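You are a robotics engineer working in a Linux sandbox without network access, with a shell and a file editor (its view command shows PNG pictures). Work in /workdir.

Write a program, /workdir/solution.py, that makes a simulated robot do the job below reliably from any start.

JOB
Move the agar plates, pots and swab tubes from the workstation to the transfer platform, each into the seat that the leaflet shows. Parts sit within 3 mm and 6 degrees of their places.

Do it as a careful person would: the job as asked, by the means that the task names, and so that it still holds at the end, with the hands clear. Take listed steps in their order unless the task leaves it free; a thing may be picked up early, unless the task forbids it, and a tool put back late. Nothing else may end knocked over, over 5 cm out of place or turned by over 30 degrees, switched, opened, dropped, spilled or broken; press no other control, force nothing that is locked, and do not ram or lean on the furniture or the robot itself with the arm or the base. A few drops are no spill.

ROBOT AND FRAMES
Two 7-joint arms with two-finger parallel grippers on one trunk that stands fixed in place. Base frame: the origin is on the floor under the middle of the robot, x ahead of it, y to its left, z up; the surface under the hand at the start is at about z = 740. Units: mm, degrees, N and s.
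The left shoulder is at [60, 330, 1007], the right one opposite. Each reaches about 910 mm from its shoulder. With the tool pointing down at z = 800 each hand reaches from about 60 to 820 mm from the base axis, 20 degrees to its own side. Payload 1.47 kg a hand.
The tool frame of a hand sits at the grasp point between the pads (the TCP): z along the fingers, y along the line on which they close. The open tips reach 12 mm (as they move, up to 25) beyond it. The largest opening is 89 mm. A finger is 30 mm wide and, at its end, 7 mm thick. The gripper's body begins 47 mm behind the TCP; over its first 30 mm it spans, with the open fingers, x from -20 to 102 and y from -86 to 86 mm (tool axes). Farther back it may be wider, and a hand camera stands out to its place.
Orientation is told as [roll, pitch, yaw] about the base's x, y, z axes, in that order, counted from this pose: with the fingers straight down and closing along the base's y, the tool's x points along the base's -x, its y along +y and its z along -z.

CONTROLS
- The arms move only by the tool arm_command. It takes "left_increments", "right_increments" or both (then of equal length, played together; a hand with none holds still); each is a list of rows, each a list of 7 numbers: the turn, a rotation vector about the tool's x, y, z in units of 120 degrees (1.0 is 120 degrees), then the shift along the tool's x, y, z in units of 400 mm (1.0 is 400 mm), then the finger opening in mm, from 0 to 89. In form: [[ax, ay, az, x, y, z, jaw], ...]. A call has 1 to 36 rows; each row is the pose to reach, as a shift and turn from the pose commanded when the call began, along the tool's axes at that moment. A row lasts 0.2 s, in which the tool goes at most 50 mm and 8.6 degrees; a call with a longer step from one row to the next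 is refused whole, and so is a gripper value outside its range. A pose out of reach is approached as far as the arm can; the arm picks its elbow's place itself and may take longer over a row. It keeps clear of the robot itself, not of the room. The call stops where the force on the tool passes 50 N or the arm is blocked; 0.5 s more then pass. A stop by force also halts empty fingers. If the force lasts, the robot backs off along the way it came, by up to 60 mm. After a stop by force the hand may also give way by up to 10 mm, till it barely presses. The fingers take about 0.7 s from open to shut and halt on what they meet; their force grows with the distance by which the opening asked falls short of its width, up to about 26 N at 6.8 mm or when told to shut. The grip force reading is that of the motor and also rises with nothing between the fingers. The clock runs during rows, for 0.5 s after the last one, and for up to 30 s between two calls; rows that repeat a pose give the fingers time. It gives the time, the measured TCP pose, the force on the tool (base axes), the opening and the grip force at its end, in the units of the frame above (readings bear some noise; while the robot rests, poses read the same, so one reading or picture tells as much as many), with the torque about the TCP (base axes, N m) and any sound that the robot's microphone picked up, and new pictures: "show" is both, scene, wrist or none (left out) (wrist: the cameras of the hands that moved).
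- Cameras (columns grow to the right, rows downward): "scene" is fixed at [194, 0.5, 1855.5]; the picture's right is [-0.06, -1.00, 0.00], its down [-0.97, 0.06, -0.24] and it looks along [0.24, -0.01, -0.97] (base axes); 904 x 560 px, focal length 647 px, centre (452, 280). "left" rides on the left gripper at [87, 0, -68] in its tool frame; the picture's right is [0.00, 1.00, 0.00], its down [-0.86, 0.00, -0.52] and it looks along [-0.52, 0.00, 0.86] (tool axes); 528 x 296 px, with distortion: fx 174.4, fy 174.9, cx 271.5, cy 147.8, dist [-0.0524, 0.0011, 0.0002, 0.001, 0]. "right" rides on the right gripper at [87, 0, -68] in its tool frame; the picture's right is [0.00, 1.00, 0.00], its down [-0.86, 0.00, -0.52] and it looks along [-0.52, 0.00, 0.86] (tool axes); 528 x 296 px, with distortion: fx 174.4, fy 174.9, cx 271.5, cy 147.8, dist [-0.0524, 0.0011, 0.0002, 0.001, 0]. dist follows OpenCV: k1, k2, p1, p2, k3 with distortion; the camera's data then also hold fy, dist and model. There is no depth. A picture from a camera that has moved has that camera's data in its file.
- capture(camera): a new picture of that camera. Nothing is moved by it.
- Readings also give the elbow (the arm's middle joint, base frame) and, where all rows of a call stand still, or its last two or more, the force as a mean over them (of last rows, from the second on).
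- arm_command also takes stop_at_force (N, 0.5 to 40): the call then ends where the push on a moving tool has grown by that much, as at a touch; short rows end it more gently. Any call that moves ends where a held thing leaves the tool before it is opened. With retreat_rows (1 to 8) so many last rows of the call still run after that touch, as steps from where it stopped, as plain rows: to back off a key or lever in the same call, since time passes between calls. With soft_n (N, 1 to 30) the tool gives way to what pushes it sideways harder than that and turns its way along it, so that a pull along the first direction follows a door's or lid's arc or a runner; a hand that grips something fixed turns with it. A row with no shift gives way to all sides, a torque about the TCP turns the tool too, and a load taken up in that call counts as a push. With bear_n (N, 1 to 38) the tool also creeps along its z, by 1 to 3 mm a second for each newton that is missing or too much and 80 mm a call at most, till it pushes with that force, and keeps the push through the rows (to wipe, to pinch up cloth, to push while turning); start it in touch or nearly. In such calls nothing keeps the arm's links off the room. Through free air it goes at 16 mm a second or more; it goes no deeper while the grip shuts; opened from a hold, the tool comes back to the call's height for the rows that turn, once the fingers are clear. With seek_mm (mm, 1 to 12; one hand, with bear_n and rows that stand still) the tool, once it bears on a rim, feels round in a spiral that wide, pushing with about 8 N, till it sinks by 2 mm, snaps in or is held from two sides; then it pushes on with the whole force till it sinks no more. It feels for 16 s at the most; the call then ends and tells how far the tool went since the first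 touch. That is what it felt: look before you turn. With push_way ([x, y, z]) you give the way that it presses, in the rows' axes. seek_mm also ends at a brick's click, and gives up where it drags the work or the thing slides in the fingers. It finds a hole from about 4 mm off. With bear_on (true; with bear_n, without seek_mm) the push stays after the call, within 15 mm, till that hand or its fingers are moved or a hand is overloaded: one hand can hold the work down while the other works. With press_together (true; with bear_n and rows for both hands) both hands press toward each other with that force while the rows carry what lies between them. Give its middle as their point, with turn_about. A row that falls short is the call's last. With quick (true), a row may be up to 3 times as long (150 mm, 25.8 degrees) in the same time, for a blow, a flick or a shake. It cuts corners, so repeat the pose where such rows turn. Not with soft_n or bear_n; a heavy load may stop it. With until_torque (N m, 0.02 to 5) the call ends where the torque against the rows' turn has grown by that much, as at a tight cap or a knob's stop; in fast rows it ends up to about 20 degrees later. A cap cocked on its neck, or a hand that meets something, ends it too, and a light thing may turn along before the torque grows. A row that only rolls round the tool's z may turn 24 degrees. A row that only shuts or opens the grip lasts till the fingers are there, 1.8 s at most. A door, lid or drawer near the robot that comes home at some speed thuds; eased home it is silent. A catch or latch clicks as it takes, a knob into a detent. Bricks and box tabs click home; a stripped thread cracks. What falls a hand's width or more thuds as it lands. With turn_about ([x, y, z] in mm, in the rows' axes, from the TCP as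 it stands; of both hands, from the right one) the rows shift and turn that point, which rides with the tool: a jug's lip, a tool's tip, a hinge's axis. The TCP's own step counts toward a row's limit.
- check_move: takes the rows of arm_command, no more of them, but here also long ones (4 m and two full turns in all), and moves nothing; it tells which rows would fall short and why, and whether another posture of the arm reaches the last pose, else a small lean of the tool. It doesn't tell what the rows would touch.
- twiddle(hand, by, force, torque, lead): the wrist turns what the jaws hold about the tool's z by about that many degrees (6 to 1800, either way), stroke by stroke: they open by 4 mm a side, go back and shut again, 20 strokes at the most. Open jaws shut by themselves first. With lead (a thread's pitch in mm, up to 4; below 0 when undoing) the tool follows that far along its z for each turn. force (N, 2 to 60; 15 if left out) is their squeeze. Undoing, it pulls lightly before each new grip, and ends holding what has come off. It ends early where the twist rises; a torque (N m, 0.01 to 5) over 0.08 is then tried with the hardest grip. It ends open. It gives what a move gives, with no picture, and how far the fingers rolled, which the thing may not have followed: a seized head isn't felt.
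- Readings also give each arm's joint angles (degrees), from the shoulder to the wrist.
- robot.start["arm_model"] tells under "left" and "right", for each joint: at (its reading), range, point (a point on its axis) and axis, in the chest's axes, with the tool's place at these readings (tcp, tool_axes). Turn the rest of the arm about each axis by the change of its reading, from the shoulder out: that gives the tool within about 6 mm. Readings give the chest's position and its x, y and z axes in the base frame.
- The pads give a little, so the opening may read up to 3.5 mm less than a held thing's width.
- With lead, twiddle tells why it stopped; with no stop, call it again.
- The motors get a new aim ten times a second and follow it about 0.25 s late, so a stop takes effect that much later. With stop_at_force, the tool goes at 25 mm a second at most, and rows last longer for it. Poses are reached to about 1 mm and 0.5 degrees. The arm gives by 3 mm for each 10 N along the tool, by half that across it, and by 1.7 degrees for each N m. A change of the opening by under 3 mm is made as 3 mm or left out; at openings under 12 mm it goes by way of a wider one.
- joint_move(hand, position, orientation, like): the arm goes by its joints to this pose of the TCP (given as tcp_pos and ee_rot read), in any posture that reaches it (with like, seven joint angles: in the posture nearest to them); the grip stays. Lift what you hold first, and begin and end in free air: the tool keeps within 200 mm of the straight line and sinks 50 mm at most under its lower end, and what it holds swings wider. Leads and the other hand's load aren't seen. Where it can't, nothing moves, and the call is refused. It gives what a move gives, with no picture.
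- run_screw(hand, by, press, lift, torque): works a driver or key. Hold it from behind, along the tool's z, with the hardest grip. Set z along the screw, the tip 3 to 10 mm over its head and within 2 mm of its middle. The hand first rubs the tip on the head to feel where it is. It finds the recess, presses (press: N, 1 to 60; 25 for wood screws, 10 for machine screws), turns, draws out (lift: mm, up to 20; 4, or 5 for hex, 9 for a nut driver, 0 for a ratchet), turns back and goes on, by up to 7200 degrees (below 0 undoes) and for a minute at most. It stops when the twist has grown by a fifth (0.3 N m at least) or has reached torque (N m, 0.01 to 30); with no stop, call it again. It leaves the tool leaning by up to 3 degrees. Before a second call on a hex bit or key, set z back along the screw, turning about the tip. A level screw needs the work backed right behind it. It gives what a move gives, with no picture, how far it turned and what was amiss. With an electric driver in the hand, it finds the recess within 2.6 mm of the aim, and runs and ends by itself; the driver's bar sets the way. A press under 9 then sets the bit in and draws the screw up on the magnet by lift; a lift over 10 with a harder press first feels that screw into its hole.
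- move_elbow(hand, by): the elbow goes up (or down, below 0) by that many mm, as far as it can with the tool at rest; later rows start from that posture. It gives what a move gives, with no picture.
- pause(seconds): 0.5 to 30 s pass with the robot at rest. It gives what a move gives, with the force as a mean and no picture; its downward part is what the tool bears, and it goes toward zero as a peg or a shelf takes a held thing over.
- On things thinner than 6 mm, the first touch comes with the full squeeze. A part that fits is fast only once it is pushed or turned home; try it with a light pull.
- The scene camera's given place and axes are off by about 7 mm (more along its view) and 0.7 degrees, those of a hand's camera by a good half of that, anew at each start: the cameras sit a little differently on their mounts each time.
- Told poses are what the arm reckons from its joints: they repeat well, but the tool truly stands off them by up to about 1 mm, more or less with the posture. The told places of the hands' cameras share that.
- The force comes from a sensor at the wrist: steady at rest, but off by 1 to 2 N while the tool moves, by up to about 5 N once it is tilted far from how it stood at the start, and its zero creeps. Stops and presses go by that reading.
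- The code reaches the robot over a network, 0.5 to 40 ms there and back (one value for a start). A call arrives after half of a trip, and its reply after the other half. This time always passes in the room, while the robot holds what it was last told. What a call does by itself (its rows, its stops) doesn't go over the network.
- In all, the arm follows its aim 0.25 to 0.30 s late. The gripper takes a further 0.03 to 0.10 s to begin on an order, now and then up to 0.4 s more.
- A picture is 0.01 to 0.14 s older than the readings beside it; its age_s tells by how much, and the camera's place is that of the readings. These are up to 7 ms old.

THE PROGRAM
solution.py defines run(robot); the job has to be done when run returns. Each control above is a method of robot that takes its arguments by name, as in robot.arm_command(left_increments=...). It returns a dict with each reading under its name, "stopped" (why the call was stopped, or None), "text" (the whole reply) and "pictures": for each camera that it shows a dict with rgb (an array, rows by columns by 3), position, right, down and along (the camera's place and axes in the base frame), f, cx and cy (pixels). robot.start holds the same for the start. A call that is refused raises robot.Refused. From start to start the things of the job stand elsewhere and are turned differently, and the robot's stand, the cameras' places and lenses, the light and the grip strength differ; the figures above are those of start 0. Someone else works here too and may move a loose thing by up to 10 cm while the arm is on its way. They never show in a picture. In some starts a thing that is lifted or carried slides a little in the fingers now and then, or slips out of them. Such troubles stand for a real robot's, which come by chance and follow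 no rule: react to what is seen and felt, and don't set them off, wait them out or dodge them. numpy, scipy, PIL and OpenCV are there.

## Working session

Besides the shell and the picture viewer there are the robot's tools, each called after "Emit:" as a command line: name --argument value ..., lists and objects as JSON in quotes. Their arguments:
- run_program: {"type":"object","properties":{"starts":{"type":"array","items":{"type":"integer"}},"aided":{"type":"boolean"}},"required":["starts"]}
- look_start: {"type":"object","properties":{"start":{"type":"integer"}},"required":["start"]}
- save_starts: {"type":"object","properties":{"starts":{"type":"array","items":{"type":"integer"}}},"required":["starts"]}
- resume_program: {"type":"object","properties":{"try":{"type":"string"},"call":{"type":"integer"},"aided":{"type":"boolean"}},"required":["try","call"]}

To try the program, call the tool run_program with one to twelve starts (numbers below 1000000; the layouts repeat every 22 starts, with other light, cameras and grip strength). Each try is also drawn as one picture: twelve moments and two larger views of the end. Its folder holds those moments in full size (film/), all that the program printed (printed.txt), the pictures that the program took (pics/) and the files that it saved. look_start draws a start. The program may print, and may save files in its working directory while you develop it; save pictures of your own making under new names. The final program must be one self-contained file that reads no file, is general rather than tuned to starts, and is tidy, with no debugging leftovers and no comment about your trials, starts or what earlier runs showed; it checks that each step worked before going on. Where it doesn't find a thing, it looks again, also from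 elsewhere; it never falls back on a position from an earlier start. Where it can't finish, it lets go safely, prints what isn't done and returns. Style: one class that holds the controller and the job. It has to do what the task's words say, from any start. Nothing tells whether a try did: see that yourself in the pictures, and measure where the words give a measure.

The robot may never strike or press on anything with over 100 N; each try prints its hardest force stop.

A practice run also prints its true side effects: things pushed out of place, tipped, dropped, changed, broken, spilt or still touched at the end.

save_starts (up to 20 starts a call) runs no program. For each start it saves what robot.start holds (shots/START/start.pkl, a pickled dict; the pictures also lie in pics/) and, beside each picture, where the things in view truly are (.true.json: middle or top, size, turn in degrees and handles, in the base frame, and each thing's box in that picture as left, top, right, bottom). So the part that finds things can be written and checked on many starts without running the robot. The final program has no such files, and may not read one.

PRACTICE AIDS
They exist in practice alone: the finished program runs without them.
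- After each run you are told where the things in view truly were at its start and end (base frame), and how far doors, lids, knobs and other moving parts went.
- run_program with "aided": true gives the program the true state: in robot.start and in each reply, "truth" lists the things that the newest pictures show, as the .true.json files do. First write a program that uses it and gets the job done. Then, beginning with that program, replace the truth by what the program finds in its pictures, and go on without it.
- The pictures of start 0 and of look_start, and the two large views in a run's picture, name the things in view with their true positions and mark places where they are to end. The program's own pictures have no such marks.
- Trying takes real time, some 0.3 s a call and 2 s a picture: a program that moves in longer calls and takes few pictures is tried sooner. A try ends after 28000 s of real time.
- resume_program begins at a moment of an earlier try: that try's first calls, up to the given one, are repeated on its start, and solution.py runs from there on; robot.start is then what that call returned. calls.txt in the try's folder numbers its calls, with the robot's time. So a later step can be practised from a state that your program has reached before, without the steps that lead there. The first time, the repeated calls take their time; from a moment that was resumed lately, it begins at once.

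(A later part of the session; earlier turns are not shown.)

```bash
cd /workdir; sed -n 820,1240p src/cell.py
```

```text
    def calibrate(self, hand, views, settled):
        """Fit the hand camera's mount and the platform's place. Tells whether the views agree.

        A settled place is kept; it only gives way by as much as the two arms may disagree.
        """
        corners = np.array(list(product(*TUBE_BLOCK)), float)
        prior = np.r_[self.platform, np.zeros(6)]
        spread = np.r_[[2, 2, 0.7, 0.3] if settled else [40, 40, 0.7, 10], 6, 6, 8, 0.7, 0.7, 0.7]
        blocks = []
        for view in views:
            expected = self.extent(view, self.placed(prior, corners))
            gaps = [(np.abs(blob.extent - expected)[blob.valid].mean(), i)
                    for i, blob in enumerate(self.blobs(view, "amber")) if blob.whole > 0.4]
            if gaps and min(gaps)[0] < 18:
                blocks.append(self.blobs(view, "amber")[min(gaps)[1]])
        starts = [prior]
        if blocks:
            def misfit(trial):
                moved = self.placed(trial, corners)
                return np.concatenate([(self.extent(b.view, moved, trial[4:]) - b.extent)[b.valid]
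                                       for b in blocks])

            for scale in (8, 3, 1):
                starts[1:] = [self.solve(misfit, starts[-1], prior, spread, scale, 2, 3)]
        outline = self.platform_outline()
        x, agreeing = max((self.align(views, outline, start, prior, spread, (9, 6, 4, 3, 2, 2))
                           for start in starts), key=lambda fit: fit[1])
        shown = sum(self.shown(view, self.project(view, self.placed(x, outline[0]))).sum()
                    for view in views)
        if agreeing < max(0.55 * shown, 400):
            return False
        self.mount[hand] = x[4:]
        if not settled:
            self.platform, self.table = x[:4], x[2]
        for view in views:
            self.prepare(view)
        return True

    def spot_leaflet(self, views):
        """The leaflet's place from the look of its plan, or None."""
        patches = [([(x, y) for x in (66, 108) for y in (-45, -75, -115, -152)], COLOURS["amber"][0]),
                   ([(x, y) for x in (64, 110) for y in (-22, 32, 95, 154)], (0.25, 0.25, 0.25)),
                   ([(x, y) for x in (-30, 30) for y in (-152, -78, 0, 78, 152)], (0.9, 0.9, 0.9)),
                   ([(x, y) for x in (-70, 145) for y in (-150, -75, 0, 75, 150)], (1.5, 1.5, 1.4))]
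        probes = self.on_plan(np.vstack([points for points, _ in patches]))
        pattern = np.vstack([[rgb] * len(points) for points, rgb in patches]).ravel()
        pattern = self.unit(pattern - pattern.mean())
        anchor = self.on_plan(np.mean(TUBE_BLOCK, axis=1))
        guesses = []
        for view in views:
            for blob in self.blobs(view, "amber"):
                centre = self.at_height(view, blob.middle, self.table + anchor[2])[0]
                if blob.valid.all() and self.within(self.platform, centre)[0] > DECK[0][1]:
                    guesses += [np.r_[centre - self.turn("z", yaw) @ anchor, yaw]
                                for yaw in self.platform[3] + np.arange(-30, 31, 2.5)]
        if not guesses:
            return None
        points = np.array([self.placed(guess, probes) for guess in guesses])
        votes = np.zeros(len(guesses))
        for view in views:
            pixels = self.project(view, points)
            seen = self.sample(view.image, pixels).reshape(len(guesses), -1)
            likeness = self.unit(seen - seen.mean(1, keepdims=True)) @ pattern
            votes += np.maximum(likeness - 0.5, 0) * (self.shown(view, pixels).mean(1) > 0.7)
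        if votes.max() < 0.3:
            return None
        return self.fit_leaflet(views, guesses[votes.argmax()])

    def fit_leaflet(self, views, place):
        start = np.r_[place, self.mount[views[0].hand]]
        return self.align(views, self.plan_outline(), start, start, [10, 10, 1, 4] + [0] * 6,
                          (4, 3, 2, 1.5))[0][:4]

    def read_plan(self, views):
        """The parts in loading order, each with its seat, or None if the plan is not legible."""
        parts, platform = [], [self.block(self.platform, spans) for spans in (DECK, TUBE_BLOCK)]
        for kind in KINDS:
            tints = []
            for x, y in kind.seats:
                points = self.placed(self.leaflet,
                                     self.on_plan(RING[::4] * kind.radius * 0.35 + [x, y, 0]))
                readings = []
                for view in views:
                    pixels = self.project(view, points)
                    if (self.shown(view, pixels).all()
                            and not self.hidden(view, points, platform).any()):
                        readings.append((np.linalg.det(np.cov(pixels.T)),
                                         self.sample(view.image, pixels).mean(0)))
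                if not readings:
                    return None
                sizes, colours = zip(*readings)
                tints.append(np.average(colours, axis=0, weights=np.square(sizes)))
            tints = np.array(tints)
            tints = self.unit((tints - tints.mean(0)).ravel())
            matches = []
            for order in permutations(kind.colours):
                palette = np.array([COLOURS[colour][0] for colour in order])
                matches.append((self.unit((palette - palette.mean(0)).ravel()) @ tints, order))
            (second, _), (best, order) = sorted(matches)[-2:]
            if best < 0.8 or 1 - second < 1.5 * (1 - best):
                return None
            parts += [Record(name=f"{colour} {kind.name}", kind=kind, colour=colour, seat=seat,
                             foot=None, axis=UP, last=None, sights=[], failures=[],
                             steady=False, seated=False, staged=False, dropped=False, inverted=False)
                      for colour, seat in zip(order[::-1], kind.seats[::-1])]
        return parts

    def spot_swab_box(self, views):
        """A solid round the large pink print of the box of swabs, if there is one."""
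        height, best = self.table + SWAB_BOX_HEIGHT, None
        for view in views:
            outlines = [self.at_height(view, blob.outline, height)
                        for blob in self.blobs(view, "pink")]
            outlines = [o for o in outlines if 90 < np.ptp(o, axis=0).max() < 260]
            if outlines:
                points = np.vstack(outlines)
                span = np.linalg.norm(points.mean(0) - view.place)
                if best is None or span < best[0]:
                    best = span, points
        if best is None:
            return None
        low, high = best[1].min(0), best[1].max(0)
        spans = [(low[0], max(high[0], low[0] + 110)), (low[1] - 5, high[1] + 5), (self.table, height)]
        return self.block(np.zeros(4), spans)

    # ---------------------------------------------------------------- finding the parts

    @staticmethod
    def middle(kind):
        """How far the middle of the mark is from the foot."""
        return (kind.mark[1] + kind.mark[2]) / 2

    @staticmethod
    def marks(part):
        """The coloured cylinders by which a part is recognised."""
        return [(part.colour, part.kind.mark)] + ([part.kind.filling] if part.kind.filling else [])

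    def patches(self, view, part):
        blobs = self.blobs(view, part.colour, part.kind is PLATE and part.dropped)
        return [blob for blob in blobs if blob.whole > 0.5]

    @staticmethod
    def scale(view, points):
        """Pixels to the mm at points."""
        place, axes = view.camera
        return view.lens[0, 0] / np.maximum((points - place) @ axes[:, 2], 1)

    def support(self, points):
        """The height of what lies under points."""
        heights = np.full(np.shape(points)[:-1], self.table)
        fixtures = [(self.rack, MAT)] if self.rack is not None else []
        fixtures += [(self.platform, spans) for spans in (DECK, PLATE_ROW, POT_BLOCK, TUBE_BLOCK)]
        for place, spans in fixtures:
            local, (low, high) = self.within(place, points)[..., :2], np.transpose(spans)
            heights[((local > low[:2]) & (local < high[:2])).all(-1)] = place[2] + high[2]
        for kind in KINDS:
            gaps = np.linalg.norm(local[..., None, :] - np.array(kind.seats), axis=-1).min(-1)
            heights[gaps < kind.bore] = self.table + FLOOR
        return heights

    def pale(self, view, part, foot):
        """Whether a plate that has been dropped looks as its underside does."""
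        if part.kind is not PLATE or not part.dropped:
            return False
        disc = np.vstack([foot + 12 * UP + RING * radius for radius in (6, 12, 18)])
        colours = self.sample(view.image, self.project(view, disc))
        return np.percentile(self.saturation(colours), 80) < PALE[part.colour]

    def trace(self, view, colour, mark, foot, axis, reach, solids):
        """Edges near the outline of a coloured cylinder, and the share of it that the view shows."""
        points = self.cylinder(foot, axis, mark[0], mark[1:])
        hull = cv2.convexHull(self.project(view, points).astype(np.float32), returnPoints=False)
        rim, tangents = self.polygon(points[hull.ravel()], mark[0] / 4)
        pixels, normals = self.across(view, rim, tangents)
        glare = self.sample(view.image, pixels - 2 * normals).min(1) > 1.4
        shown = self.shown(view, pixels + 3 * normals) & ~glare & ~self.hidden(view, rim, solids)
        reach = np.clip(reach * self.scale(view, foot + axis * mark[1]), 1.5, 25)
        good, found, normals = self.edges(view, pixels, normals, reach, colour)
        return Record(view=view, points=rim[good & shown], found=found[shown[good]], reach=reach,
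                      normals=normals[shown[good]], count=len(rim), shown=shown.mean())

    def fit(self, part, views, foot, axis, spread, reach):
        """The pose within reach of this one whose outlines agree best with the views.

        The spread tells how far the mark may shift along x, y and z, swing sideways and tip. For
        each mark and view the result also tells which shares of the outline are shown and agree.
        """
        hinge = self.unit(np.cross(UP, axis) + [0, 1e-6, 0])
        hinges, middle = np.array([np.cross(axis, hinge), hinge]), self.middle(part.kind)
        centre, marks = foot + axis * middle, self.marks(part)[:2 if spread[3] else 1]
        solids = self.obstacles(but=[part.name])[1:]

        def moved(x, points, undo=False):
            turn = Rotation.from_rotvec(x[3:] @ hinges, degrees=True).as_matrix()
            return (points - centre - x[:3]) @ turn + centre if undo else (
                (points - centre) @ turn.T + centre + x[:3])

        def gaps(x, trace):
            pixels = self.project(trace.view, moved(x, trace.points))
            return ((pixels - trace.found) * trace.normals).sum(1) / max(1, trace.reach / 3)

        x, pose = np.zeros(5), (foot, axis)
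        for span in (reach, reach / 2, 1):
            traces = [self.trace(view, *mark, *pose, span, solids) for mark in marks for view in views]
            for trace in traces:
                trace.points = moved(x, trace.points, undo=True)
            x = self.solve(lambda trial: np.concatenate([gaps(trial, trace) for trace in traces]),
                           x, np.zeros(5), spread, 0.8, 1.2, 3)
            pose = moved(x, foot), self.unit(moved(x, centre) - moved(x, foot))
        shown, agreed = np.transpose([(trace.shown, np.exp(-gaps(x, trace) ** 2 / 2).sum() / trace.count)
                                      for trace in traces]).reshape(2, len(marks), -1)
        return Record(foot=pose[0], axis=pose[1], views=views, shown=shown, agreed=agreed,
                      quality=agreed.sum(1) / np.maximum(shown.sum(1), 0.6))

    def spots(self, part, views):
        """Free places where the sight lines to patches of the part's colour and size meet."""
        blobs = [blob for view in views for blob in self.patches(view, part)]
        if len(blobs) < 2:
            return []
        radius = part.kind.mark[0]
        eyes = np.array([blob.view.camera[0] for blob in blobs])
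        rays = np.vstack([self.rays(blob.view, blob.middle) for blob in blobs])
        a, b = np.nonzero(np.triu(rays @ rays.T < 0.98))
        normal = np.cross(rays[a], rays[b])
        along = (np.cross(eyes[b] - eyes[a], rays[b]) * normal).sum(1) / (normal ** 2).sum(1)
        skew = ((eyes[b] - eyes[a]) * self.unit(normal)).sum(1)
        points = eyes[a] + rays[a] * along[:, None] + self.unit(normal) * skew[:, None] / 2
        low, high = np.transpose([*BENCH, (self.table, self.table + 150)])
        points = points[(np.abs(skew) < radius) & ((points > low) & (points < high)).all(1)]
        for solid in self.obstacles(but=[other.name for other in self.parts if not other.seated]):
            points = points[self.distance(solid, points) > 1]
        hits = np.zeros((len(views), len(points)))
        for blob, eye, ray in zip(blobs, eyes, rays):
            size = radius * self.scale(blob.view, points)
            miss = np.linalg.norm(np.cross(points - eye, ray), axis=1) / (0.5 * radius + 2)
            hit = (1 - miss ** 2) * (blob.area > 0.6 * size ** 2) * (blob.area < 11 * size ** 2)
            row = hits[[view is blob.view for view in views].index(True)]
            row[:] = np.maximum(row, hit)
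        votes = np.zeros(len(points))
        for view, row in zip(views, hits if len(points) else ()):
            weight = np.minimum(radius * self.scale(view, points) / 8, 1) ** 2
            votes += weight * (row - 0.3 * self.shown(view, self.project(view, points)))
        spots = []
        for i in np.argsort(-votes):
            if (hits[:, i] > 0).sum() > 1 and all(np.linalg.norm(points[i] - spot) > 2 * radius
                                                  for spot in spots):
                spots.append(points[i])
        return spots[:5]

    def directions(self, part, views, centre):
        """The likeliest axes of a part whose mark is round this point."""
        kind = part.kind
        axes = SPHERE[SPHERE[:, 2] > -0.01] if kind is PLATE else SPHERE
        feet = centre - axes * self.middle(kind)
        side = self.unit(np.cross(UP, axes))
        rings = RING[::4, :2] @ np.stack([side, np.cross(axes, side)], axis=1)
        scores = np.where(feet[:, 2] - kind.bore * np.hypot(*axes.T[:2]) > self.table - 9, 0, -np.inf)
        for view, (colour, (radius, low, high)) in product(views, self.marks(part)):
            for height in np.linspace(low, high, 7)[1::2]:
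                pixels = self.project(view, (feet + axes * height)[:, None] + 0.75 * radius * rings)
                seen = self.sample(self.tint(view, colour), pixels) * self.shown(view, pixels)
                scores += np.minimum(seen, 0.1).mean(1)
        best = []
        while len(best) < 3 and scores.max() > 0:
            best.append(axes[scores.argmax()])
            scores[axes @ best[-1] > 0.85] = -np.inf
        return best

    def nearest_views(self, part, views, centre):
        solids = self.obstacles(but=[part.name])[1:]
        points = centre + 0.6 * part.kind.mark[0] * RING[::8]
        views = [view for view in views if self.shown(view, self.project(view, points)).all()
                 and not self.hidden(view, points, solids).any()]
        return sorted(views, key=lambda view: np.linalg.norm(view.place - centre))[:5]

    def find(self, part, views):
        """The pose of the part that several of the views agree on, or None."""
        kind, best = part.kind, None
        solids = self.obstacles(but=[part.name])
        for centre in self.spots(part, views):
            near = self.nearest_views(part, views, centre)
            for axis in [UP] + self.directions(part, near, centre) if len(near) > 1 else ():
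                found = self.fit(part, near, centre - axis * self.middle(kind), axis,
                                 (9, 9, 9, 12, 12), 0.25 * kind.radius + 3)
                ends = self.cylinder(found.foot, found.axis, kind.bore, (0, kind.height))
                resting = min(self.distance(solid, ends).min() for solid in solids) < 11
                upright = found.axis[2] > 0.96
                found.merit = (found.agreed - 0.35 * found.shown).sum() + 0.5 * upright
                if (resting and found.quality[0] > 0.6 and (upright or found.quality[-1] > 0.3)
                        and (found.agreed[0] > 0.45).sum() > 1
                        and (best is None or found.merit > best.merit)):
                    best = found
            if best and best.quality.min() > 0.5 and best.agreed[0].sum() > 3.5:
                break
        return best

    def adopt(self, part, found):
        """Take a finding as the part's pose; one that nearly rests on a level is put exactly so."""
        kind, foot, axis, views = part.kind, found.foot, found.axis, found.views
        centre = foot + axis * self.middle(kind)
        if axis[2] > 0.7:
            level = float(self.support(centre))
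            inner, rim, outer = (self.support(centre + RING * reach)
                                 for reach in (5, kind.bore - 1.5, kind.sprawl))
            even = inner.min() == level == rim.max() or kind is TUBE
            doubt = 20 if kind is TUBE else 10 if outer.max() == level else 5
            flat = np.r_[centre[:2], level], UP, (9, 9, 0, 0, 0)
            foot[2] = max(foot[2], min(level, outer.min()))
        else:
            way = self.unit(self.unit(axis * [1, 1, 0]) + np.tan(np.radians(kind.slope)) * UP)
            levels = self.support(np.linspace(foot, centre + axis * 7, 6))
            even, doubt = np.ptp(levels) == 0 and kind is not PLATE, 10
            flat = (np.r_[centre[:2], levels[0] + kind.radius] - way * self.middle(kind), way,
                    (9, 9, 0, 9, 0))
        part.steady = False
        if even:
            rest = self.fit(part, views, *flat, 3)
            near = self.angle(rest.axis, axis) < doubt and abs(rest.foot[2] - foot[2]) < 4
            if rest.agreed.sum() > (0.75 if near else 0.97) * found.agreed[:len(rest.agreed)].sum():
                foot, axis, part.steady = rest.foot, rest.axis, True
        part.foot, part.axis, part.last, part.sights = foot, axis, foot, views
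        part.inverted = axis[2] > 0.7 and all(self.pale(view, part, foot) for view in views)

    def lose(self, part, place):
        part.foot, part.axis, part.last, part.seated, part.sights = None, UP, place, False, []

    def confirm(self, view, part, foot, axis):
        """The part's exact pose if its outline is seen within a few mm of this one, else None."""
        found = self.fit(part, [view], foot, axis, (4, 4, 0, 6 * (axis[2] < 0.7), 0), 5)
        return found if found.quality[0] > 0.62 else None

    def in_seat(self, view, part):
        found = self.confirm(view, part, self.seat(part), UP)
        return (found is not None and not self.pale(view, part, found.foot)
                and np.linalg.norm(found.foot - self.seat(part)) < (2.8 if part.kind is PLATE else 4))

    def sits(self, view, part):
        """Whether the view shows the part in its seat; if so, it counts as seated."""
        if not self.in_seat(view, part):
            return False
        part.foot, part.axis, part.steady, part.seated = self.seat(part), UP, True, True
        return True

    def shifted(self, view, part):
        """The pose of a standing part that has been pushed aside, if the view shows it clearly."""
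        kind, middle, options = part.kind, self.middle(part.kind), []
        for blob in self.patches(view, part):
            centre = self.at_height(view, blob.middle, self.table + 3 + middle)[0]
            level = float(self.support(centre))
            foot = self.at_height(view, blob.middle, level + middle)[0] - middle * UP
            if (np.linalg.norm(foot - part.foot) < 170 and level < self.table + FLOOR
                    and 1 < blob.area / (kind.mark[0] * self.scale(view, centre)) ** 2 < 11):
                options.append(self.fit(part, [view], foot, UP, (9, 9, 1.5, 4, 4), 8))
        options = [found for found in options if found.quality[0] > 0.72]
        return max(options, key=lambda found: found.agreed.sum(), default=None)

    def follow(self, view, part):
        """Measure a part anew where it was, or else nearby. Tells whether it was seen."""
        if part.steady:
            found = self.confirm(view, part, part.foot, part.axis)
            if found:
                part.foot, part.axis, part.last = found.foot, found.axis, found.foot
                part.inverted &= self.pale(view, part, found.foot)
                return True
        else:
            found = self.fit(part, [view] + part.sights[:4], part.foot, part.axis, (4, 4, 2, 6, 6), 4)
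            if found.agreed[0, 0] > 0.5 * max(found.shown[0, 0], 0.5):
                self.adopt(part, found)
                return True
        found = self.shifted(view, part) if part.axis[2] > 0.7 else None
        if found:
            self.adopt(part, found)
        return bool(found)

    def follow_others(self, view, target):
        """Notice standing parts near the camera that have been moved. Tells whether any was."""
        moved = False
        for part in self.parts:
            if (part is target or part.foot is None or part.seated or part.axis[2] < 0.7
                    or part.kind is TUBE or np.linalg.norm(part.foot - view.place) > 350):
                continue
            there = self.fit(part, [view], part.foot, part.axis, (4, 4, 0, 0, 0), 5)
            if there.shown[0, 0] > 0.6 and there.quality[0] < 0.4:
                found = self.shifted(view, part)
                if found:
                    self.adopt(part, found)
                    moved = True
        return moved

    def spot_rack(self, views):
        """The rack's place from the tubes that stand in it and the edges of its mat, or None."""
        feet = [part.foot for part in self.parts
                if part.kind is TUBE and part.foot is not None and part.axis[2] > 0.9]
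        if not feet:
            return None
        curves = [self.polygon([(x0, y0, z), (x0, y1, z), (x1, y1, z), (x1, y0, z)], 8)
                  for (x0, x1), (y0, y1), (_, z) in (MAT, RACK)]
        outline = [np.vstack(column) for column in zip(*curves)]
        middle = np.median(feet, axis=0)
        fits = []
        for shift in (0, -0.5, 0.5, -1, 1) if len(feet) < len(TUBE.seats) else (0,):
            start = np.r_[middle[0], middle[1] + shift * RACK_PITCH, self.table, self.platform[3],
                          self.mount[views[0].hand]]
            fits.append(self.align(views, outline, start, start, [6, 6, 0, 4] + [0] * 6, (4, 3, 2)))
        return max(fits, key=lambda fit: fit[1])[0][:4]

    # ---------------------------------------------------------------- survey

    def bench_lookouts(self, hand, second=False):
        side = 1 if hand == "left" else -1
        stops = ([(380, 380, 0, 270), (620, 380, 15, 235), (800, 200, 25, 180), (640, 20, 10, 120),
                  (380, 60, 0, 90)] if not second else
                 [(330, 220, 0, 40), (560, 200, 0, 50), (760, 400, 20, 140), (880, 80, 35, 200),
                  (500, 500, 0, 300)])
        return [(np.array([x, y * side, self.table]), 230, lean, heading)
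                for x, y, lean, heading in stops]

    def find_platform(self):
        for hand, y in product(HANDS, (-230, -30, -380, 200)):
            view = self.look_at(hand, np.array([570, y, self.table]), 270, -15, 330)
            self.platform = self.spot_platform(view) if view else None
```

```bash
cd /workdir; sed -n 1240,1680p src/cell.py
```

```text
            self.platform = self.spot_platform(view) if view else None
            if self.platform is not None:
                self.seater = min(HANDS, key=lambda h: np.linalg.norm(
                    (self.arms[h].shoulder - self.platform[:3])[:2]))
                return
        raise Setback("the transfer platform was not found")

    def study_platform(self, hand):
        """Calibrate the hand's camera on views from all round the platform."""
        stops = [(10, 0, 190, 0, 320), (30, -70, 130, 0, 270), (10, 0, 200, 15, 180),
                 (30, 70, 130, 0, 90), (10, 0, 150, 0, 40)]
        for extra in (0, 50):
            views = self.looks(hand, [
                (self.placed(self.platform, (x, y, FLOOR)), distance + extra, lean, heading)
                for x, y, distance, lean, heading in stops])
            if len(views) > 2 and self.calibrate(hand, views, settled=hand != self.seater):
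                return views
            stops.reverse()
        raise Setback(f"the {hand} camera could not measure the platform")

    def read_leaflet(self, views):
        hand = self.seater
        for y in (-150, 0, 150, None):
            self.leaflet = self.spot_leaflet(views)
            if self.leaflet is not None or y is None:
                break
            views += self.looks(hand, [(self.placed(self.platform, (70, y, FLOOR)), 140, 0, 320)])
        if self.leaflet is None:
            raise Setback("the leaflet was not found")
        close = []
        for y, distance, heading in ((-130, 55, 270), (60, 55, 80), (-160, 70, 300), (0, 70, 50)):
            target = self.placed(self.leaflet, self.on_plan((-70, y, 0)) - [45, 0, 0])
            target[2] = self.table + TUBE_BLOCK[2][1]
            close += self.looks(hand, [(target, distance, 0, heading)])
            if close:
                self.leaflet = self.fit_leaflet(close, self.leaflet)
                parts = self.read_plan(views + close)
                if parts:
                    return parts
        raise Setback("the leaflet could not be read")

    def collect(self, parts, views):
        for part in reversed(parts):
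            found = self.find(part, views)
            if found:
                self.adopt(part, found)

    def survey(self):
        self.find_platform()
        views = self.study_platform(self.seater)
        self.parts = self.read_leaflet(views)
        other = self.other(self.seater)
        views += self.looks(self.seater, self.bench_lookouts(self.seater)[3:])
        views += self.study_platform(other)
        for second in (False, True):
            views += self.looks(other, self.bench_lookouts(other, second))
            self.swab_box = self.spot_swab_box(views)
            self.collect([part for part in self.parts if part.kind is TUBE], views)
            self.rack = self.spot_rack([view for view in views if view.hand == other])
            self.collect(self.parts, views)
            if all(part.foot is not None for part in self.parts):
                break
        self.overview = views

    def search(self, part):
        """Look for a part round the place where it last was, then all over the bench."""
        lookouts = []
        if part.last is not None:
            hand = min(HANDS, key=lambda h: np.linalg.norm(self.arms[h].shoulder - part.last))
            target = np.r_[part.last[:2], self.table]
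            lookouts += [(hand, (target, 210, lean, heading))
                         for lean, heading in ((15, 180), (0, 280), (0, 80), (0, 325))]
        for second, hand in product((False, True), HANDS):
            lookouts += [(hand, where) for where in self.bench_lookouts(hand, second)]
        views = []
        for hand, where in lookouts:
            views += self.looks(hand, [where])
            if views and self.sits(views[-1], part):
                return
            found = self.find(part, views)
            if found:
                centre = found.foot + found.axis * self.middle(part.kind)
                hand = min(HANDS, key=lambda h: np.linalg.norm(self.arms[h].shoulder - centre))
                views += self.looks(hand, [(centre, 110, lean, heading)
                                           for lean, heading in ((0, 300), (15, 180), (0, 60))])
                found = self.find(part, views)
            if found:
                self.adopt(part, found)
                return
        raise Setback(f"the {part.name} was not found")

    # ---------------------------------------------------------------- planning

    def hold(self, hand, part, lean, grip, rim):
        """How a part sits in the hand at this lean to its axis, with the tips above a rim."""
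        (height, width), lying = grip, part.axis[2] < 0.7 and part.kind is not PLATE
        tip = self.fingertip(width)
        axis = self.turn("y", -lean) @ -UP
        slant = np.radians(lean - 90 * np.sign(lean) * lying)
        sink = width / 2 - 2 if lying else height - rim
        contact = (tip - 12) * UP
        if 12 * np.cos(slant) + 15 * abs(np.sin(slant)) > sink:
            side = -1 if slant < 0 else 1
            back = min(15, 0.35 * sink / max(abs(np.tan(slant)), 1e-6))
            contact = ([-15 * side, 0, tip]
                       + self.turn("y", -np.degrees(slant)) @ [side * back, 0, -sink])
        return Record(hand=hand, part=part, style=(hand, lean, grip), height=height, width=width,
                      frame=self.attitude(lean, 0), axis=axis, foot=contact - height * axis)

    def hold_by_ends(self, hand, part, side, offset):
        """How a lying part sits in the hand with a finger on each end, off their middles."""
        width, frame = part.kind.height, self.turn("x", 90 * side) @ TOOL_DOWN
        contact = np.array([offset, 0, self.fingertip(width) - min(part.kind.bore - 2.5, 12)])
        return Record(hand=hand, part=part, style=(hand, side, offset), height=width / 2, width=width,
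                      frame=frame, axis=UP @ frame, foot=contact - width / 2 * UP @ frame)

    def stance(self, load, foot, axis, spin):
        """The tool's pose that has the load in the given pose, spun about its axis."""
        axes = self.frame_along(axis) @ self.turn("z", spin) @ load.frame
        return foot - axes @ load.foot, axes

    def best_stance(self, load, foot, axis, solids, plays, shunned=()):
        """The best spin and finger play for a hand that comes straight down, or None."""
        for play in plays:
            best = self.best_spin(load, foot, axis, solids, play, shunned)
            if best:
                return best
        return None

    def best_spin(self, load, foot, axis, solids, play, shunned):
        hand, width = load.hand, load.width
        spins = np.degrees(np.arctan2(axis[1], axis[0])) + np.arange(0, 360, 10)
        places, axes = map(np.array, zip(*(self.stance(load, foot, axis, spin) for spin in spins)))
        arm = self.posture(hand, places, axes)
        headings = np.array([self.polar(hand, *pose)[5] for pose in zip(places, axes)])
        ease = (np.minimum(arm.slack, 30) / 10 - arm.twist / 25 - np.maximum(arm.flex - 105, 0) / 8
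                - np.maximum(np.abs(headings - 180) - 120, 0) / 12)
        for spin in shunned:
            ease -= 4 * (np.abs((spins - spin + 180) % 360 - 180) < 35)
        shut, wide = self.hand_balls(width), self.hand_balls(min(width + play, WIDE_OPEN))
        balls = np.vstack([shut[0], wide[0]]), np.r_[shut[1], wide[1]]
        best = None
        upright = (np.abs(axes[:, 2, 1]) < 0.4) & (axes[:, 2, 2] < 0)
        for i in sorted(np.flatnonzero(arm.ok & upright), key=lambda i: -ease[i]):
            if best and ease[i] + 8 <= best.merit:
                break
            if self.clearance(hand, places[[i]], axes[[i]], balls, solids, 2) < 0.8:
                continue
            column = places[i] + np.outer([6, 20, 45, 90], UP)
            gap = self.clearance(hand, column, axes[[i] * 4], balls, solids, 8)
            if gap > 3 and (best is None or ease[i] + gap > best.merit):
                best = Record(merit=ease[i] + gap, spin=spins[i], play=play, place=places[i],
                              axes=axes[i])
        return best

    def seat(self, part):
        return self.placed(self.platform, (*part.seat, FLOOR))

    def bare(self, spot):
        """Whether the survey showed plain table round a spot."""
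        points = np.vstack([spot + RING * radius for radius in (15, 30, 45, 60)])
        for view in self.overview:
            pixels = self.project(view, points)
            if self.shown(view, pixels).all() and np.linalg.norm(view.place - spot) < 520:
                colours = self.sample(view.image, pixels)
                if np.abs(colours / np.median(colours, axis=0) - 1).max() < 0.3:
                    return True
        return False

    def staging_spots(self, part):
        """Free spots on the table in reach of both arms, the roomiest first."""
        solids = self.obstacles(but=[part.name])[1:]
        spots = np.array([(x, y, self.table) for x, y in STAGING])
        room = np.min([self.distance(solid, spots + 3 * UP) for solid in solids], axis=0)
        merit = np.minimum(room, 110) - 0.1 * np.linalg.norm(spots[:, :2] - [450, -30], axis=1)
        return [spots[i] for i in np.argsort(-merit) if room[i] > 55 and self.bare(spots[i])][:3]

    def beds(self, part, spots):
        """Poses of the part lying on these spots, turned so that the seating arm can take it."""
        for spot, swing in product(spots, (60, 100, -100, -60)):
            axis = self.turn("yz", [90, self.bearing(self.seater, spot) + swing]) @ UP
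            yield spot + part.kind.radius * UP - axis * part.kind.height / 2, axis

    def moves(self, part, stage):
        """The moves to consider for a part, best first, each as a hold and the goal's pose."""
        kind, lying, spots = part.kind, part.axis[2] < 0.7, self.staging_spots(part)
        leans = (60, 68) if lying else (0, 15, 25, 35, 45, 55, 62)
        rim = 4 if part.steady and self.support(part.foot) < self.table + FLOOR - 1 else 6
        ready = kind is TUBE or (part.steady and not part.inverted and not lying)
        direct = [(self.hold(self.seater, part, lean, kind.grips[0], 6), self.seat(part), UP)
                  for lean in leans if ready and not stage]
        gentle = sum(lean <= kind.lean or lying for lean in leans)
        yield from direct[:gentle]
        if part.inverted and part.steady and not stage:
            for hand, spot, azimuth in product(HANDS, spots, range(0, 360, 45)):
                yield (self.hold(hand, part, leans[-1], kind.grips[0], rim),
                       spot + FLIP_HEIGHT * UP, self.turn("yz", [FLIP, azimuth]) @ UP)
        if kind is not TUBE and (stage or not ready or not part.staged):
            for lean, hand, spot in product(leans, HANDS, spots):
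                yield self.hold(hand, part, lean, kind.grips[0], rim), spot, UP
        yield from direct[gentle:]
        if lying or (kind is TUBE and not part.steady):
            holds = [self.hold(hand, part, lean, grip, rim) for lean, grip, hand in product(
                (90, -90, 115, -65, 65, -115, 135, -45, 45), kind.grips, HANDS)]
            holds += [self.hold_by_ends(hand, part, side, offset)
                      for offset, hand, side in product((0, 9, -9), HANDS, (1, -1)) if lying]
            for load, bed in product(holds, self.beds(part, spots[:2])):
                yield load, *bed

    def plan(self, part, stage=False):
        """The easiest move that takes the part to its seat or nearer to it, or None."""
        picks = {}
        for load, foot, axis in self.moves(part, stage):
            hand, key = load.hand, (load.style, *load.foot)
            solids = self.obstacles([part.name], self.parking(self.other(hand)))
            if key not in picks:
                shunned = [spin for style, place, spin in part.failures
                           if style == load.style and np.linalg.norm(place - part.foot) < 15]
                picks[key] = len(shunned) < 2 and self.best_stance(
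                    load, part.foot, part.axis, solids, (18, 9), shunned)
            pick = picks[key]
            put = pick and self.best_stance(load, foot, axis, solids, (8,))
            if put and self.route(hand, self.polar(hand, pick.place + 36 * UP, pick.axes),
                                  self.polar(hand, put.place + 45 * UP, put.axes),
                                  self.hand_balls(load.width, load), solids, True):
                return Record(load=load, pick=pick, foot=foot, axis=axis,
                              seats=np.array_equal(foot, self.seat(part)))
        return None

    # ---------------------------------------------------------------- picking and placing

    def sight(self, hand, part):
        """Look at the part that is to be taken. Tells whether the plan for it still holds."""
        foot, axis, rest = part.foot, part.axis, (part.steady, part.inverted)
        view = self.look(hand)
        if not self.follow(view, part):
            self.lose(part, foot)
            raise Setback(f"the {part.name} is not where it was")
        return (not self.follow_others(view, part) and (part.steady, part.inverted) == rest
                and np.linalg.norm(part.foot - foot) < 8 and self.angle(part.axis, axis) < 15)

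    def grasp_pose(self, load, axes):
        """The pose for taking the part as it now lies, with the tool's axes nearest to these."""
        part = load.part
        spun = self.frame_along(part.axis).T @ axes @ load.frame.T
        spin = np.degrees(np.arctan2(spun[1, 0] - spun[0, 1], spun[0, 0] + spun[1, 1]))
        return self.stance(load, part.foot, part.axis, spin)

    def pick(self, load, stance):
        """Take the part. Tells whether it was taken, which it is not if things have moved."""
        hand, part, width, axes = load.hand, load.part, load.width, stance.axes
        self.travel(hand, stance.place + 85 * UP, axes, min(width + stance.play, WIDE_OPEN))
        for height in (36, 0):
            if not self.sight(hand, part):
                return False
            place, axes = self.grasp_pose(load, axes)
            if self.lower(hand, place + height * UP, axes):
                self.slide(hand, np.r_[self.pose(hand)[0][:2], place[2] + 85])
                raise Setback(f"the fingers met something beside the {part.name}")
        self.set_jaw(hand, 0)
        if abs(self.state[hand + "_width"] - width + 1) > 3.5:
            self.set_jaw(hand, width + stance.play)
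            self.slide(hand, place + 85 * UP, step=15)
            raise Setback(f"the fingers did not close on the {part.name}")
        place, axes = self.pose(hand)
        contact = (part.foot + part.axis * load.height - place) @ axes * [1, 0, 1]
        load.foot = contact - load.axis * load.height
        self.load, part.seated = load, False
        self.slide(hand, place + 36 * UP, step=12)
        return True

    def insert(self, place, axes, depth):
        """Lower the load to a pose in a bore of this depth. Tells whether it went in.

        A hand that stops short has met the rim, unless the load has slid in the fingers.
        """
        hand, part = self.load.hand, self.load.part
        press = dict(bear_n=5, push_way=(-UP @ axes).tolist())

        def short():
            return self.pose(hand)[0][2] - place[2]

        def entered():
            return short() < max(1.8, depth - 4) or self.in_seat(self.look(hand), part)

        for spiral in (5, 8, 12):
            if not self.lower(hand, place - 7 * UP, axes):
                return False
            if short() < 1.8 or not depth:
                return short() < 20
            if entered():
                self.slide(hand, self.pose(hand)[0], settle=8, **press)
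                return True
            self.slide(hand, self.pose(hand)[0], seek_mm=spiral, **press)
            if entered():
                return True
            self.slide(hand, self.pose(hand)[0] + 10 * UP, step=10)
        return False

    def put(self, foot, axis):
        """Carry the load to a pose, lower it there by feel and let go.

        A plate that is being turned over is let go just above the table, past its tipping point.
        """
        load = self.load
        hand, part = load.hand, load.part
        solids = self.obstacles(other_hand=self.parking(self.other(hand)))
        stance = self.best_stance(load, foot, axis, solids, (14, 8))
        if stance is None:
            raise Setback(f"there is no room to set the {part.name} down")
        in_bore = np.array_equal(foot, self.seat(part)) or (
            part.kind is TUBE and axis[2] > 0.7 and foot[2] > self.table + 1)
        depth = part.kind.depth if in_bore else 0
        place, axes = stance.place, stance.axes
        self.travel(hand, place + (depth + 24) * UP, axes)
        if axis[2] < -0.2:
            self.lower(hand, place, axes)
            self.release(stance.play)
            part.dropped = True
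            return
        if not self.insert(place, axes, depth):
            raise Setback(f"the {part.name} did not go down where it should")
        self.release(stance.play)
        part.foot, part.axis, part.steady = foot, axis, True

    def release(self, play):
        load, self.load = self.load, None
        place = self.pose(load.hand)[0]
        self.lose(load.part, place)
        self.set_jaw(load.hand, load.width + play)
        self.slide(load.hand, place + 45 * UP, step=15, settle=1)

    def put_back(self):
        """Free the hand after a setback: set the load aside, back or else down where it is."""
        hand, part = self.load.hand, self.load.part
        spots, back = self.staging_spots(part), [(part.foot, part.axis)]
        if part.kind is not TUBE:
            poses = [(spot, UP) for spot in spots] + back
        else:
            poses = back * (part.steady and part.axis[2] > 0.7) + list(self.beds(part, spots)) + back
        for foot, axis in poses:
            if self.load:
                self.attempt(self.put, foot, axis)
        if self.load:
            place, axes = self.pose(hand)
            self.attempt(self.lower, hand, np.r_[place[:2], self.table], axes)
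        if self.load:
            self.attempt(self.release, 12)

    # ---------------------------------------------------------------- the job

    @staticmethod
    def attempt(step, *arguments):
        try:
            step(*arguments)
        except Setback as setback:
            print(f"Setback: {setback}.")

    def plan_around(self, part):
        """A move that takes a neighbour out of the part's way, or None."""
        loose = [other for other in self.parts if other is not part and other.foot is not None
                 and not other.seated and np.linalg.norm(other.foot - part.foot) < 200]
        loose.sort(key=lambda other: np.linalg.norm(other.foot - part.foot))
        return next(filter(None, (self.plan(other, stage=True) for other in loose)), None)

    def advance(self, part):
        """Make one move that brings the part to its seat or nearer to it."""
        if part.foot is None:
            self.search(part)
            if part.seated:
                return
        move = self.plan(part) or self.plan_around(part)
        if move is None:
            self.lose(part, part.foot)
            raise Setback(f"no way to take the {part.name} was found")
        hand, part = move.load.hand, move.load.part
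        start = part.foot
        try:
            if not self.pick(move.load, move.pick):
                return
            self.put(move.foot, move.axis)
        except Setback:
            part.failures.append((move.load.style, start, move.pick.spin))
            if not (self.load or part.steady or part.foot is None):
                self.lose(part, start)
            raise
        part.staged = not move.seats
        if part.foot is not None:
            view = self.look(hand)
            if not (self.sits(view, part) if move.seats else self.follow(view, part)):
                self.lose(part, move.foot)

    def load_part(self, part):
        for _ in range(MOVES_PER_PART):
            if not part.seated:
                self.attempt(self.advance, part)
            if self.load:
                self.put_back()

    def inspect(self):
        """Look over the platform; a seated part that is no longer seen in its seat is lost."""
        doubtful = [part for part in self.parts if part.seated]
        for x, y, lean, heading in ((20, 0, 0, 325), (40, -80, 0, 270), (40, 80, 0, 90),
                                    (20, 0, 15, 180), (40, -80, 0, 90)):
            if doubtful:
                target = self.placed(self.platform, (x, y, FLOOR))
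                for view in self.looks(self.seater, [(target, 150, lean, heading)]):
                    doubtful = [part for part in doubtful if not self.sits(view, part)]
        for part in doubtful:
            self.lose(part, part.foot)

    def run(self):
        try:
            self.survey()
            for _ in range(ROUNDS):
                for part in self.parts:
                    self.load_part(part)
                self.inspect()
                if all(part.seated for part in self.parts):
                    break
        except Setback as setback:
            print(f"Stopped: {setback}.")
        for hand in HANDS:
            self.attempt(self.park, hand)
        missing = [part.name for part in self.parts if not part.seated]
        if missing or not self.parts:
            print("Not done: not in their seats are " + (", ".join(missing) or "all parts") + ".")
        else:
            print("Done: all parts are in their seats.")


def run(robot):
    Loader(robot).run()
```

```bash
cd /workdir/dev; cat off.py; cat t13.py; cat devrun.py; cat exp3.py; cat wrap.sh; cat ed.py; cat rep.sh
```

```text
import sys,pickle,numpy as np,time
sys.path.insert(0,'/workdir/src'); sys.path.insert(0,'/workdir/dev')
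from cell import *
from devrun import tname
np.set_printoptions(suppress=True,linewidth=160)
class R:
    Refused=KeyError
    def capture(s,camera): return {'pictures':{camera:s.pic}}
def load(d):
    L=pickle.load(open(d+'/log.pkl','rb')); r=R(); r.start=L['start']; c=Loader(r); c.L=L
    c.mount=L['mount']; c.platform=L['platform']; c.leaflet=L['leaflet']; c.rack=L['rack']; c.swab_box=L['swab_box']
    if c.platform is not None: c.table=c.platform[2]
    c.parts=[Record(name=f"{colour} {kind.name}", kind=kind, colour=colour, seat=seat,foot=None, axis=UP, steady=False, sights=[], last=None, seated=False,staged=False,failures=[],dropped=False,inverted=False) for kind in KINDS for colour,seat in zip(kind.colours[::-1],kind.seats[::-1])]
    return c
def view(c,i):
    s=c.L['shots'][i]; c.robot.pic=s['pic']; c.state=s['st']; v=c.look(s['h']); v.n=i; v.truth=s['truth']; return v
def err(c,p,T):
    t=T.get(tname(p))
    if p.foot is None: return f'{p.name}: MISSING'
    m=p.foot+p.axis*p.kind.height/2
    return f'{p.name}: err {(m-t["centre"]).round(1)} tilt {c.angle(p.axis,UP):.0f}/{t["tilt"]} {"steady" if p.steady else "ASKEW"} {[b.n for b in p.sights]}'
from ev1 import *
c=load('/workdir/runs/'+sys.argv[1]); idx=eval(sys.argv[2]); print(c.leaflet,c.platform)
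views=[view(c,i) for i in idx]; tiles=[]
pts=c.placed(c.leaflet,c.plan_outline()[0])
for v in views:
    im=np.clip(v.image*150,0,255).astype(np.uint8); im=cv2.resize(im,None,fx=2,fy=2,interpolation=cv2.INTER_LINEAR)
    for x,y in ((c.project(v,pts)+0.5)*2).astype(int): cv2.circle(im,(int(x),int(y)),0,(255,0,0),1)
    cv2.putText(im,f'{v.n} {v.hand} {v.tool[0].round()}',(5,20),0,0.7,(0,255,255),2); tiles.append(im)
while len(tiles)%2: tiles.append(tiles[0]*0)
cv2.imwrite('/workdir/v/m.png',np.vstack([np.hstack(tiles[i:i+2]) for i in range(0,len(tiles),2)])[...,::-1])
import sys,time,pickle,traceback,numpy as np
import cell
np.set_printoptions(suppress=True,linewidth=200)
from cell import *
CAP=620
class Proxy:
    def __init__(s,r,log): s.r=r; s.start=r.start; s.Refused=r.Refused; s.log=log; s.n=0; s.truth={}; s.pic=None; s.caps=0
    def __getattr__(s,name):
        f=getattr(s.r,name)
        def g(**k):
            s.n+=1
            if s.n==CAP: raise RuntimeError('call cap')
            try: o=f(**k)
            except s.Refused as e:
                s.log(f'REFUSED {name} {str(e)[:300]}'); raise
            for t in o.get('truth') or []: s.truth[t['name']]=t
            if name=='capture':
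                s.caps+=1
                if s.truth and not o.get('truth'): s.log('no truth',s.caps,list(o.keys())[-4:])
            if name=='capture': s.pic=o['pictures'][k['camera']]
            if o.get('stopped') and 'stop_at_force' not in k and 'sank' not in o['stopped']: s.log(f'STOPPED {name} {o["stopped"]}')
            return o
        return g
def tname(p): return p.name if p.kind is PLATE else f'{p.colour}-capped {p.kind.name}'
class Dev(Loader):
    swiv=0; elb=999; jm=0
    def __init__(s,robot):
        s.f=open('dev.txt','w'); s.shots=[]; s.t0=time.process_time()
        super().__init__(Proxy(robot,s.log))
    def log(s,*a):
        print(f'[{s.robot.n} {s.state["clock"]:.0f}s cpu{time.process_time()-s.t0:.0f}]',*a,file=s.f,flush=True)
    def look(s,hand):
        v=super().look(hand); v.n=len(s.shots)
        s.shots.append(dict(h=hand,pic=s.robot.pic,st={k:x for k,x in s.state.items() if k not in('pictures','truth','text','arm_model')},truth=dict(s.robot.truth),load=s.load and (s.load.part.name,s.load.foot,s.load.axis),call=s.robot.n))
        return v
    def err(s,p,foot=None,axis=None):
        t=s.robot.truth.get(tname(p))
        if foot is None: foot,axis=p.foot,p.axis
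        if foot is None: return f'{p.name}: MISSING'
        c=foot+axis*p.kind.height/2
        if not t: return f'{p.name}: {c.round(1)} tilt {s.angle(axis,UP):.0f}'
        return f'{p.name}: err {(c-t["centre"]).round(1)} tilt {s.angle(axis,UP):.0f}/{t["tilt"]} {"steady" if p.steady else "ASKEW"}{" INV" if p.inverted else ""} n{len(p.sights)}'
    def reach(s,hand,place,axes,width=None):
        try: super().reach(hand,place,axes,width)
        except Setback as e:
            if 'slipped' not in str(e): s.log('REACH FAIL',hand,s.polar(hand,place,axes).round(),s.polar_now(hand).round(),np.round(s.state[hand+'_joint angles']),e)
            raise
    def command(s,control,**a):
        l=s.load
        try:
            super().command(control,**a)
            for h in HANDS:
                s.swiv=max(s.swiv,abs(s.state[h+'_joint angles'][2]))
            if s.platform is not None: s.elb=min(s.elb,s.state['right_elbow'][1]-s.platform[1])
        except Setback as e:
            if l and not s.load: s.log('SLIP',l.part.name,'from',np.round(s.p0),'at',s.pose(l.hand)[0].round(),'t %.1f'%(s.state['clock']-s.t1),s.state['stopped'] and s.state['stopped'][:16])
            raise
    def set_jaw(s,hand,width):
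        super().set_jaw(hand,width); s.p0=s.pose(hand)[0]; s.t1=s.state['clock']
    def straighten(s,hand):
        q=np.round(s.state[hand+'_joint angles']); n=s.robot.n; t=s.state['clock']; p=s.pose(hand)[0]; super().straighten(hand)
        if s.robot.n>n: s.jm+=1; s.log('   straighten',hand,q,np.round(s.state[hand+'_joint angles']),'t %.1f'%(s.state['clock']-t),(s.pose(hand)[0]-p).round(),'LOADED' if s.load and s.load.hand==hand else '')
    def calibrate(s,hand,views,settled):
        ok=super().calibrate(hand,views,settled); s.log('calib',hand,len(views),ok,s.platform.round(1),s.mount[hand].round(2),s.agree); return ok
    def align(s,views,*a):
        x,n=super().align(views,*a); s.agree=n/len(views); return x,n
    def read_plan(s,views):
        p=super().read_plan(views); s.log('plan',len(views),p and [q.colour for q in p]); return p
    def save(s):
        st={k:v for k,v in s.robot.start.items()}
        pickle.dump(dict(start=st,shots=s.shots,mount=s.mount,platform=s.platform,leaflet=s.leaflet,rack=s.rack,swab_box=s.swab_box),open('log.pkl','wb'))
    def survey(s):
        super().survey()
        s.log('leaflet',s.leaflet.round(1),'rack',s.rack is not None and s.rack.round(1),'box',s.swab_box and (s.swab_box.centre.round(),s.swab_box.half.round()))
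        for p in s.parts: s.log('  ',s.err(p))
    def plan(s,part,*a,**k):
        m=super().plan(part,*a,**k)
        s.log('PLAN',part.name,part.foot.round(),m and (m.load.style,'spin %.0f merit %.1f play %d'%(m.pick.spin,m.pick.merit,m.pick.play),'seat' if m.seats else m.foot.round())); return m
    def sight(s,hand,part):
        try: r=super().sight(hand,part)
        finally: s.log('  sight',len(s.shots)-1,s.err(part))
        return r
    def rel(s,tag):
        l=s.load
        if not s.robot.truth: return
        s.robot.capture(camera=l.hand); t=s.robot.truth[tname(l.part)]; p,R=s.pose(l.hand)
        d=(np.array(t['centre'])-p)@R-(l.foot+l.axis*l.part.kind.height/2)
        s.log('  ',tag,'rel(tool)',d.round(1),'tilt',t['tilt'],'SLID' if np.linalg.norm(d)>2.5 or t['tilt']>2 else '')
    def insert(s,place,axes,depth):
        s.rel('over'); n=s.robot.n; r=super().insert(place,axes,depth)
        s.log('   insert',r,(s.pose(s.load.hand)[0]-place).round(1),'calls',s.robot.n-n); return r
    def slide(s,hand,place,*a,**k):
        if 'bear_n' in k: s.log('   SEEK' if 'seek_mm' in k else '   PRESS')
        return super().slide(hand,place,*a,**k)
    def sits(s,view,part):
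        r=super().sits(view,part)
        if not r and sys._getframe(1).f_code.co_name=='advance': s.log('   NOT SITTING',view.n,part.name)
        return r
    def follow_others(s,view,target):
        old=[p.foot for p in s.parts]; r=super().follow_others(view,target)
        for p,o in zip(s.parts,old):
            if p.foot is not o: s.log('   OTHER MOVED',view.n,o.round(),s.err(p))
        return r
    def search(s,part):
        try: super().search(part)
        finally: s.log('  SEARCHED',len(s.shots)-1,s.err(part),s.robot.truth.get(tname(part),{}).get('centre'))
    def inspect(s):
        super().inspect(); s.log('inspect',[p.name for p in s.parts if not p.seated])
    def advance(s,part):
        try: super().advance(part)
        except Setback as e: s.log('SETBACK',e); raise
    def attempt(s,step,*a):
        try: step(*a)
        except Setback as e:
            if step!=s.advance: s.log('SETBACK2',e)
    def result(s):
        s.robot.capture(camera='scene'); out=[]
        for p in s.parts:
            t=s.robot.truth.get(tname(p))
            if t:
                e=np.array(t['centre'])-s.seat(p)-UP*p.kind.height/2
                out.append(f"{p.colour[:3]}{e.round().astype(int).tolist()}t{t['tilt']}"+('' if p.seated else '!'))
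        s.log('RESULT',' '.join(out)); s.log('STATS swivel %.0f elbow %.0f jm %d'%(s.swiv,s.elb,s.jm))
def run(robot):
    d=Dev(robot)
    try:
        d.run(); d.result()
    except Exception: d.log(traceback.format_exc()[-600:])
    d.save()
from devrun import *
import json,os
CFG=json.load(open('/workdir/dev/cfg.json'))
class X(Dev):
    rng=np.random.default_rng(); armed=None
    def reach(s,hand,place,axes,width=None):
        l=s.load; s.armed=None
        if l and l.hand==hand and getattr(l.part,'forced',0)<CFG.get('n',1) and s.rng.random()<CFG['p'][KINDS.index(l.part.kind)]: s.armed=l
        try: super().reach(hand,place,axes,width)
        finally: s.armed=None
    def play(s,hand,places,axes,settle=0,**o):
        l=s.armed
        if l and len(places)>5 and s.rng.random()<0.55:
            k=int(s.rng.integers(2,min(len(places),35))); l.part.forced=getattr(l.part,'forced',0)+1
            rows=s.rows(hand,s.pose(hand),places[:k+1],axes[:k+1])
            for r in rows[-3:]: r[6]=l.width+7
            s.state=s.robot.arm_command(**{hand+'_increments':rows}); s.jaw[hand]=l.width+7
            s.load=None; l.part.dropped=True; s.lose(l.part,s.pose(hand)[0]); s.armed=None
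            s.log('FORCED DROP',l.part.name,k,len(places),places[k].round())
            raise Setback('dropped')
        return super().play(hand,places,axes,settle,**o)
    def load_part(s,p):
        if p.colour in CFG.get('invert',[]) and p.kind is PLATE and not p.dropped:
            for _ in range(4):
                p.inverted=True; s.pale=lambda *a: True
                for _ in range(3):
                    s.attempt(s.advance,p)
                    if s.load: s.put_back()
                    if p.foot is None: break
                del s.pale; s.attempt(s.search,p)
                if s.robot.truth[tname(p)]['tilt']>90: break
        super().load_part(p)
    def attempt(s,step,*a):
        try: step(*a)
        except Setback as e:
            if step!=s.advance: s.log('SETBACK2',e)
def run(robot):
    d=X(robot)
    try: d.run(); d.result()
    except Exception: d.log(traceback.format_exc())
    d.save()
#!/bin/bash
printf "import sys\nsys.path.insert(0,'/workdir/src'); sys.path.insert(0,'/workdir/dev')\nfrom $1 import run\n" > /workdir/solution.py
class Ed:
    def __init__(s,f='/workdir/src/cell.py'): s.f=f; s.s=open(f).read()
    def rep(s,a,b):
        assert s.s.count(a)==1,(s.s.count(a),a)
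        s.s=s.s.replace(a,b)
    def between(s,a,b,new):
        assert s.s.count(a)==1,(s.s.count(a),a)
        i=s.s.index(a); j=s.s.index(b,i)
        s.s=s.s[:i]+new+s.s[j:]
    def done(s): open(s.f,'w').write(s.s); compile(s.s,s.f,'exec')
#!/bin/bash
# usage: rep.sh NNN
for d in /workdir/runs/$1_*; do echo "== $(basename $d)"; grep -E "FORCED|SLIP|STATS|no truth|INV|SETBACK|SLID|SEEK|PRESS|NOT SIT|OTHER|SEARCHED|STOPPED|REFUSED|FAIL|MISSING|RESULT|Error|File|None|False|inspect \['" $d/dev.txt | sed 's/ cpu[0-9]*//' | cut -c1-${2:-190} | head -${3:-30}; done
```

```bash
cd /workdir; cat runs/020_start65/dev.txt | cut -c1-200 | head -60; ls runs/020_start65
```

```text
[8 12s cpu0]    straighten right [ 20.  12. -19. 111.   4.  58. -93.] [  6.  11.  -4. 111.   1.  58. -90.] t 1.2 [-0.  0. -0.] 
[17 22s cpu2] calib right 5 True [ 556.9 -234.4  739.9    0.2] [ 3.07  4.97 -4.67 -0.27  0.36  0.03] 424.2
[20 30s cpu2]    straighten right [-15.  36.  22.  77. -13.  70.  -8.] [  0.  34.   0.  77.  -0.  69. -16.] t 1.2 [ 0. -0.  0.] 
[22 33s cpu2] plan 6 None
[27 42s cpu2] plan 7 None
[32 52s cpu2] plan 8 None
[37 62s cpu3]    straighten right [  9.  55. -20.  50.  17.  78. 123.] [ -1.  54.   1.  50.  -1.  77. 130.] t 1.2 [0. 0. 0.] 
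[38 62s cpu3] plan 9 None
[41 67s cpu3] RESULT 
[41 67s cpu3] STATS swivel 22 elbow -146 jm 3
calls.txt
dev.txt
film
film.png
log.pkl
pics
printed.txt
solution.py
```

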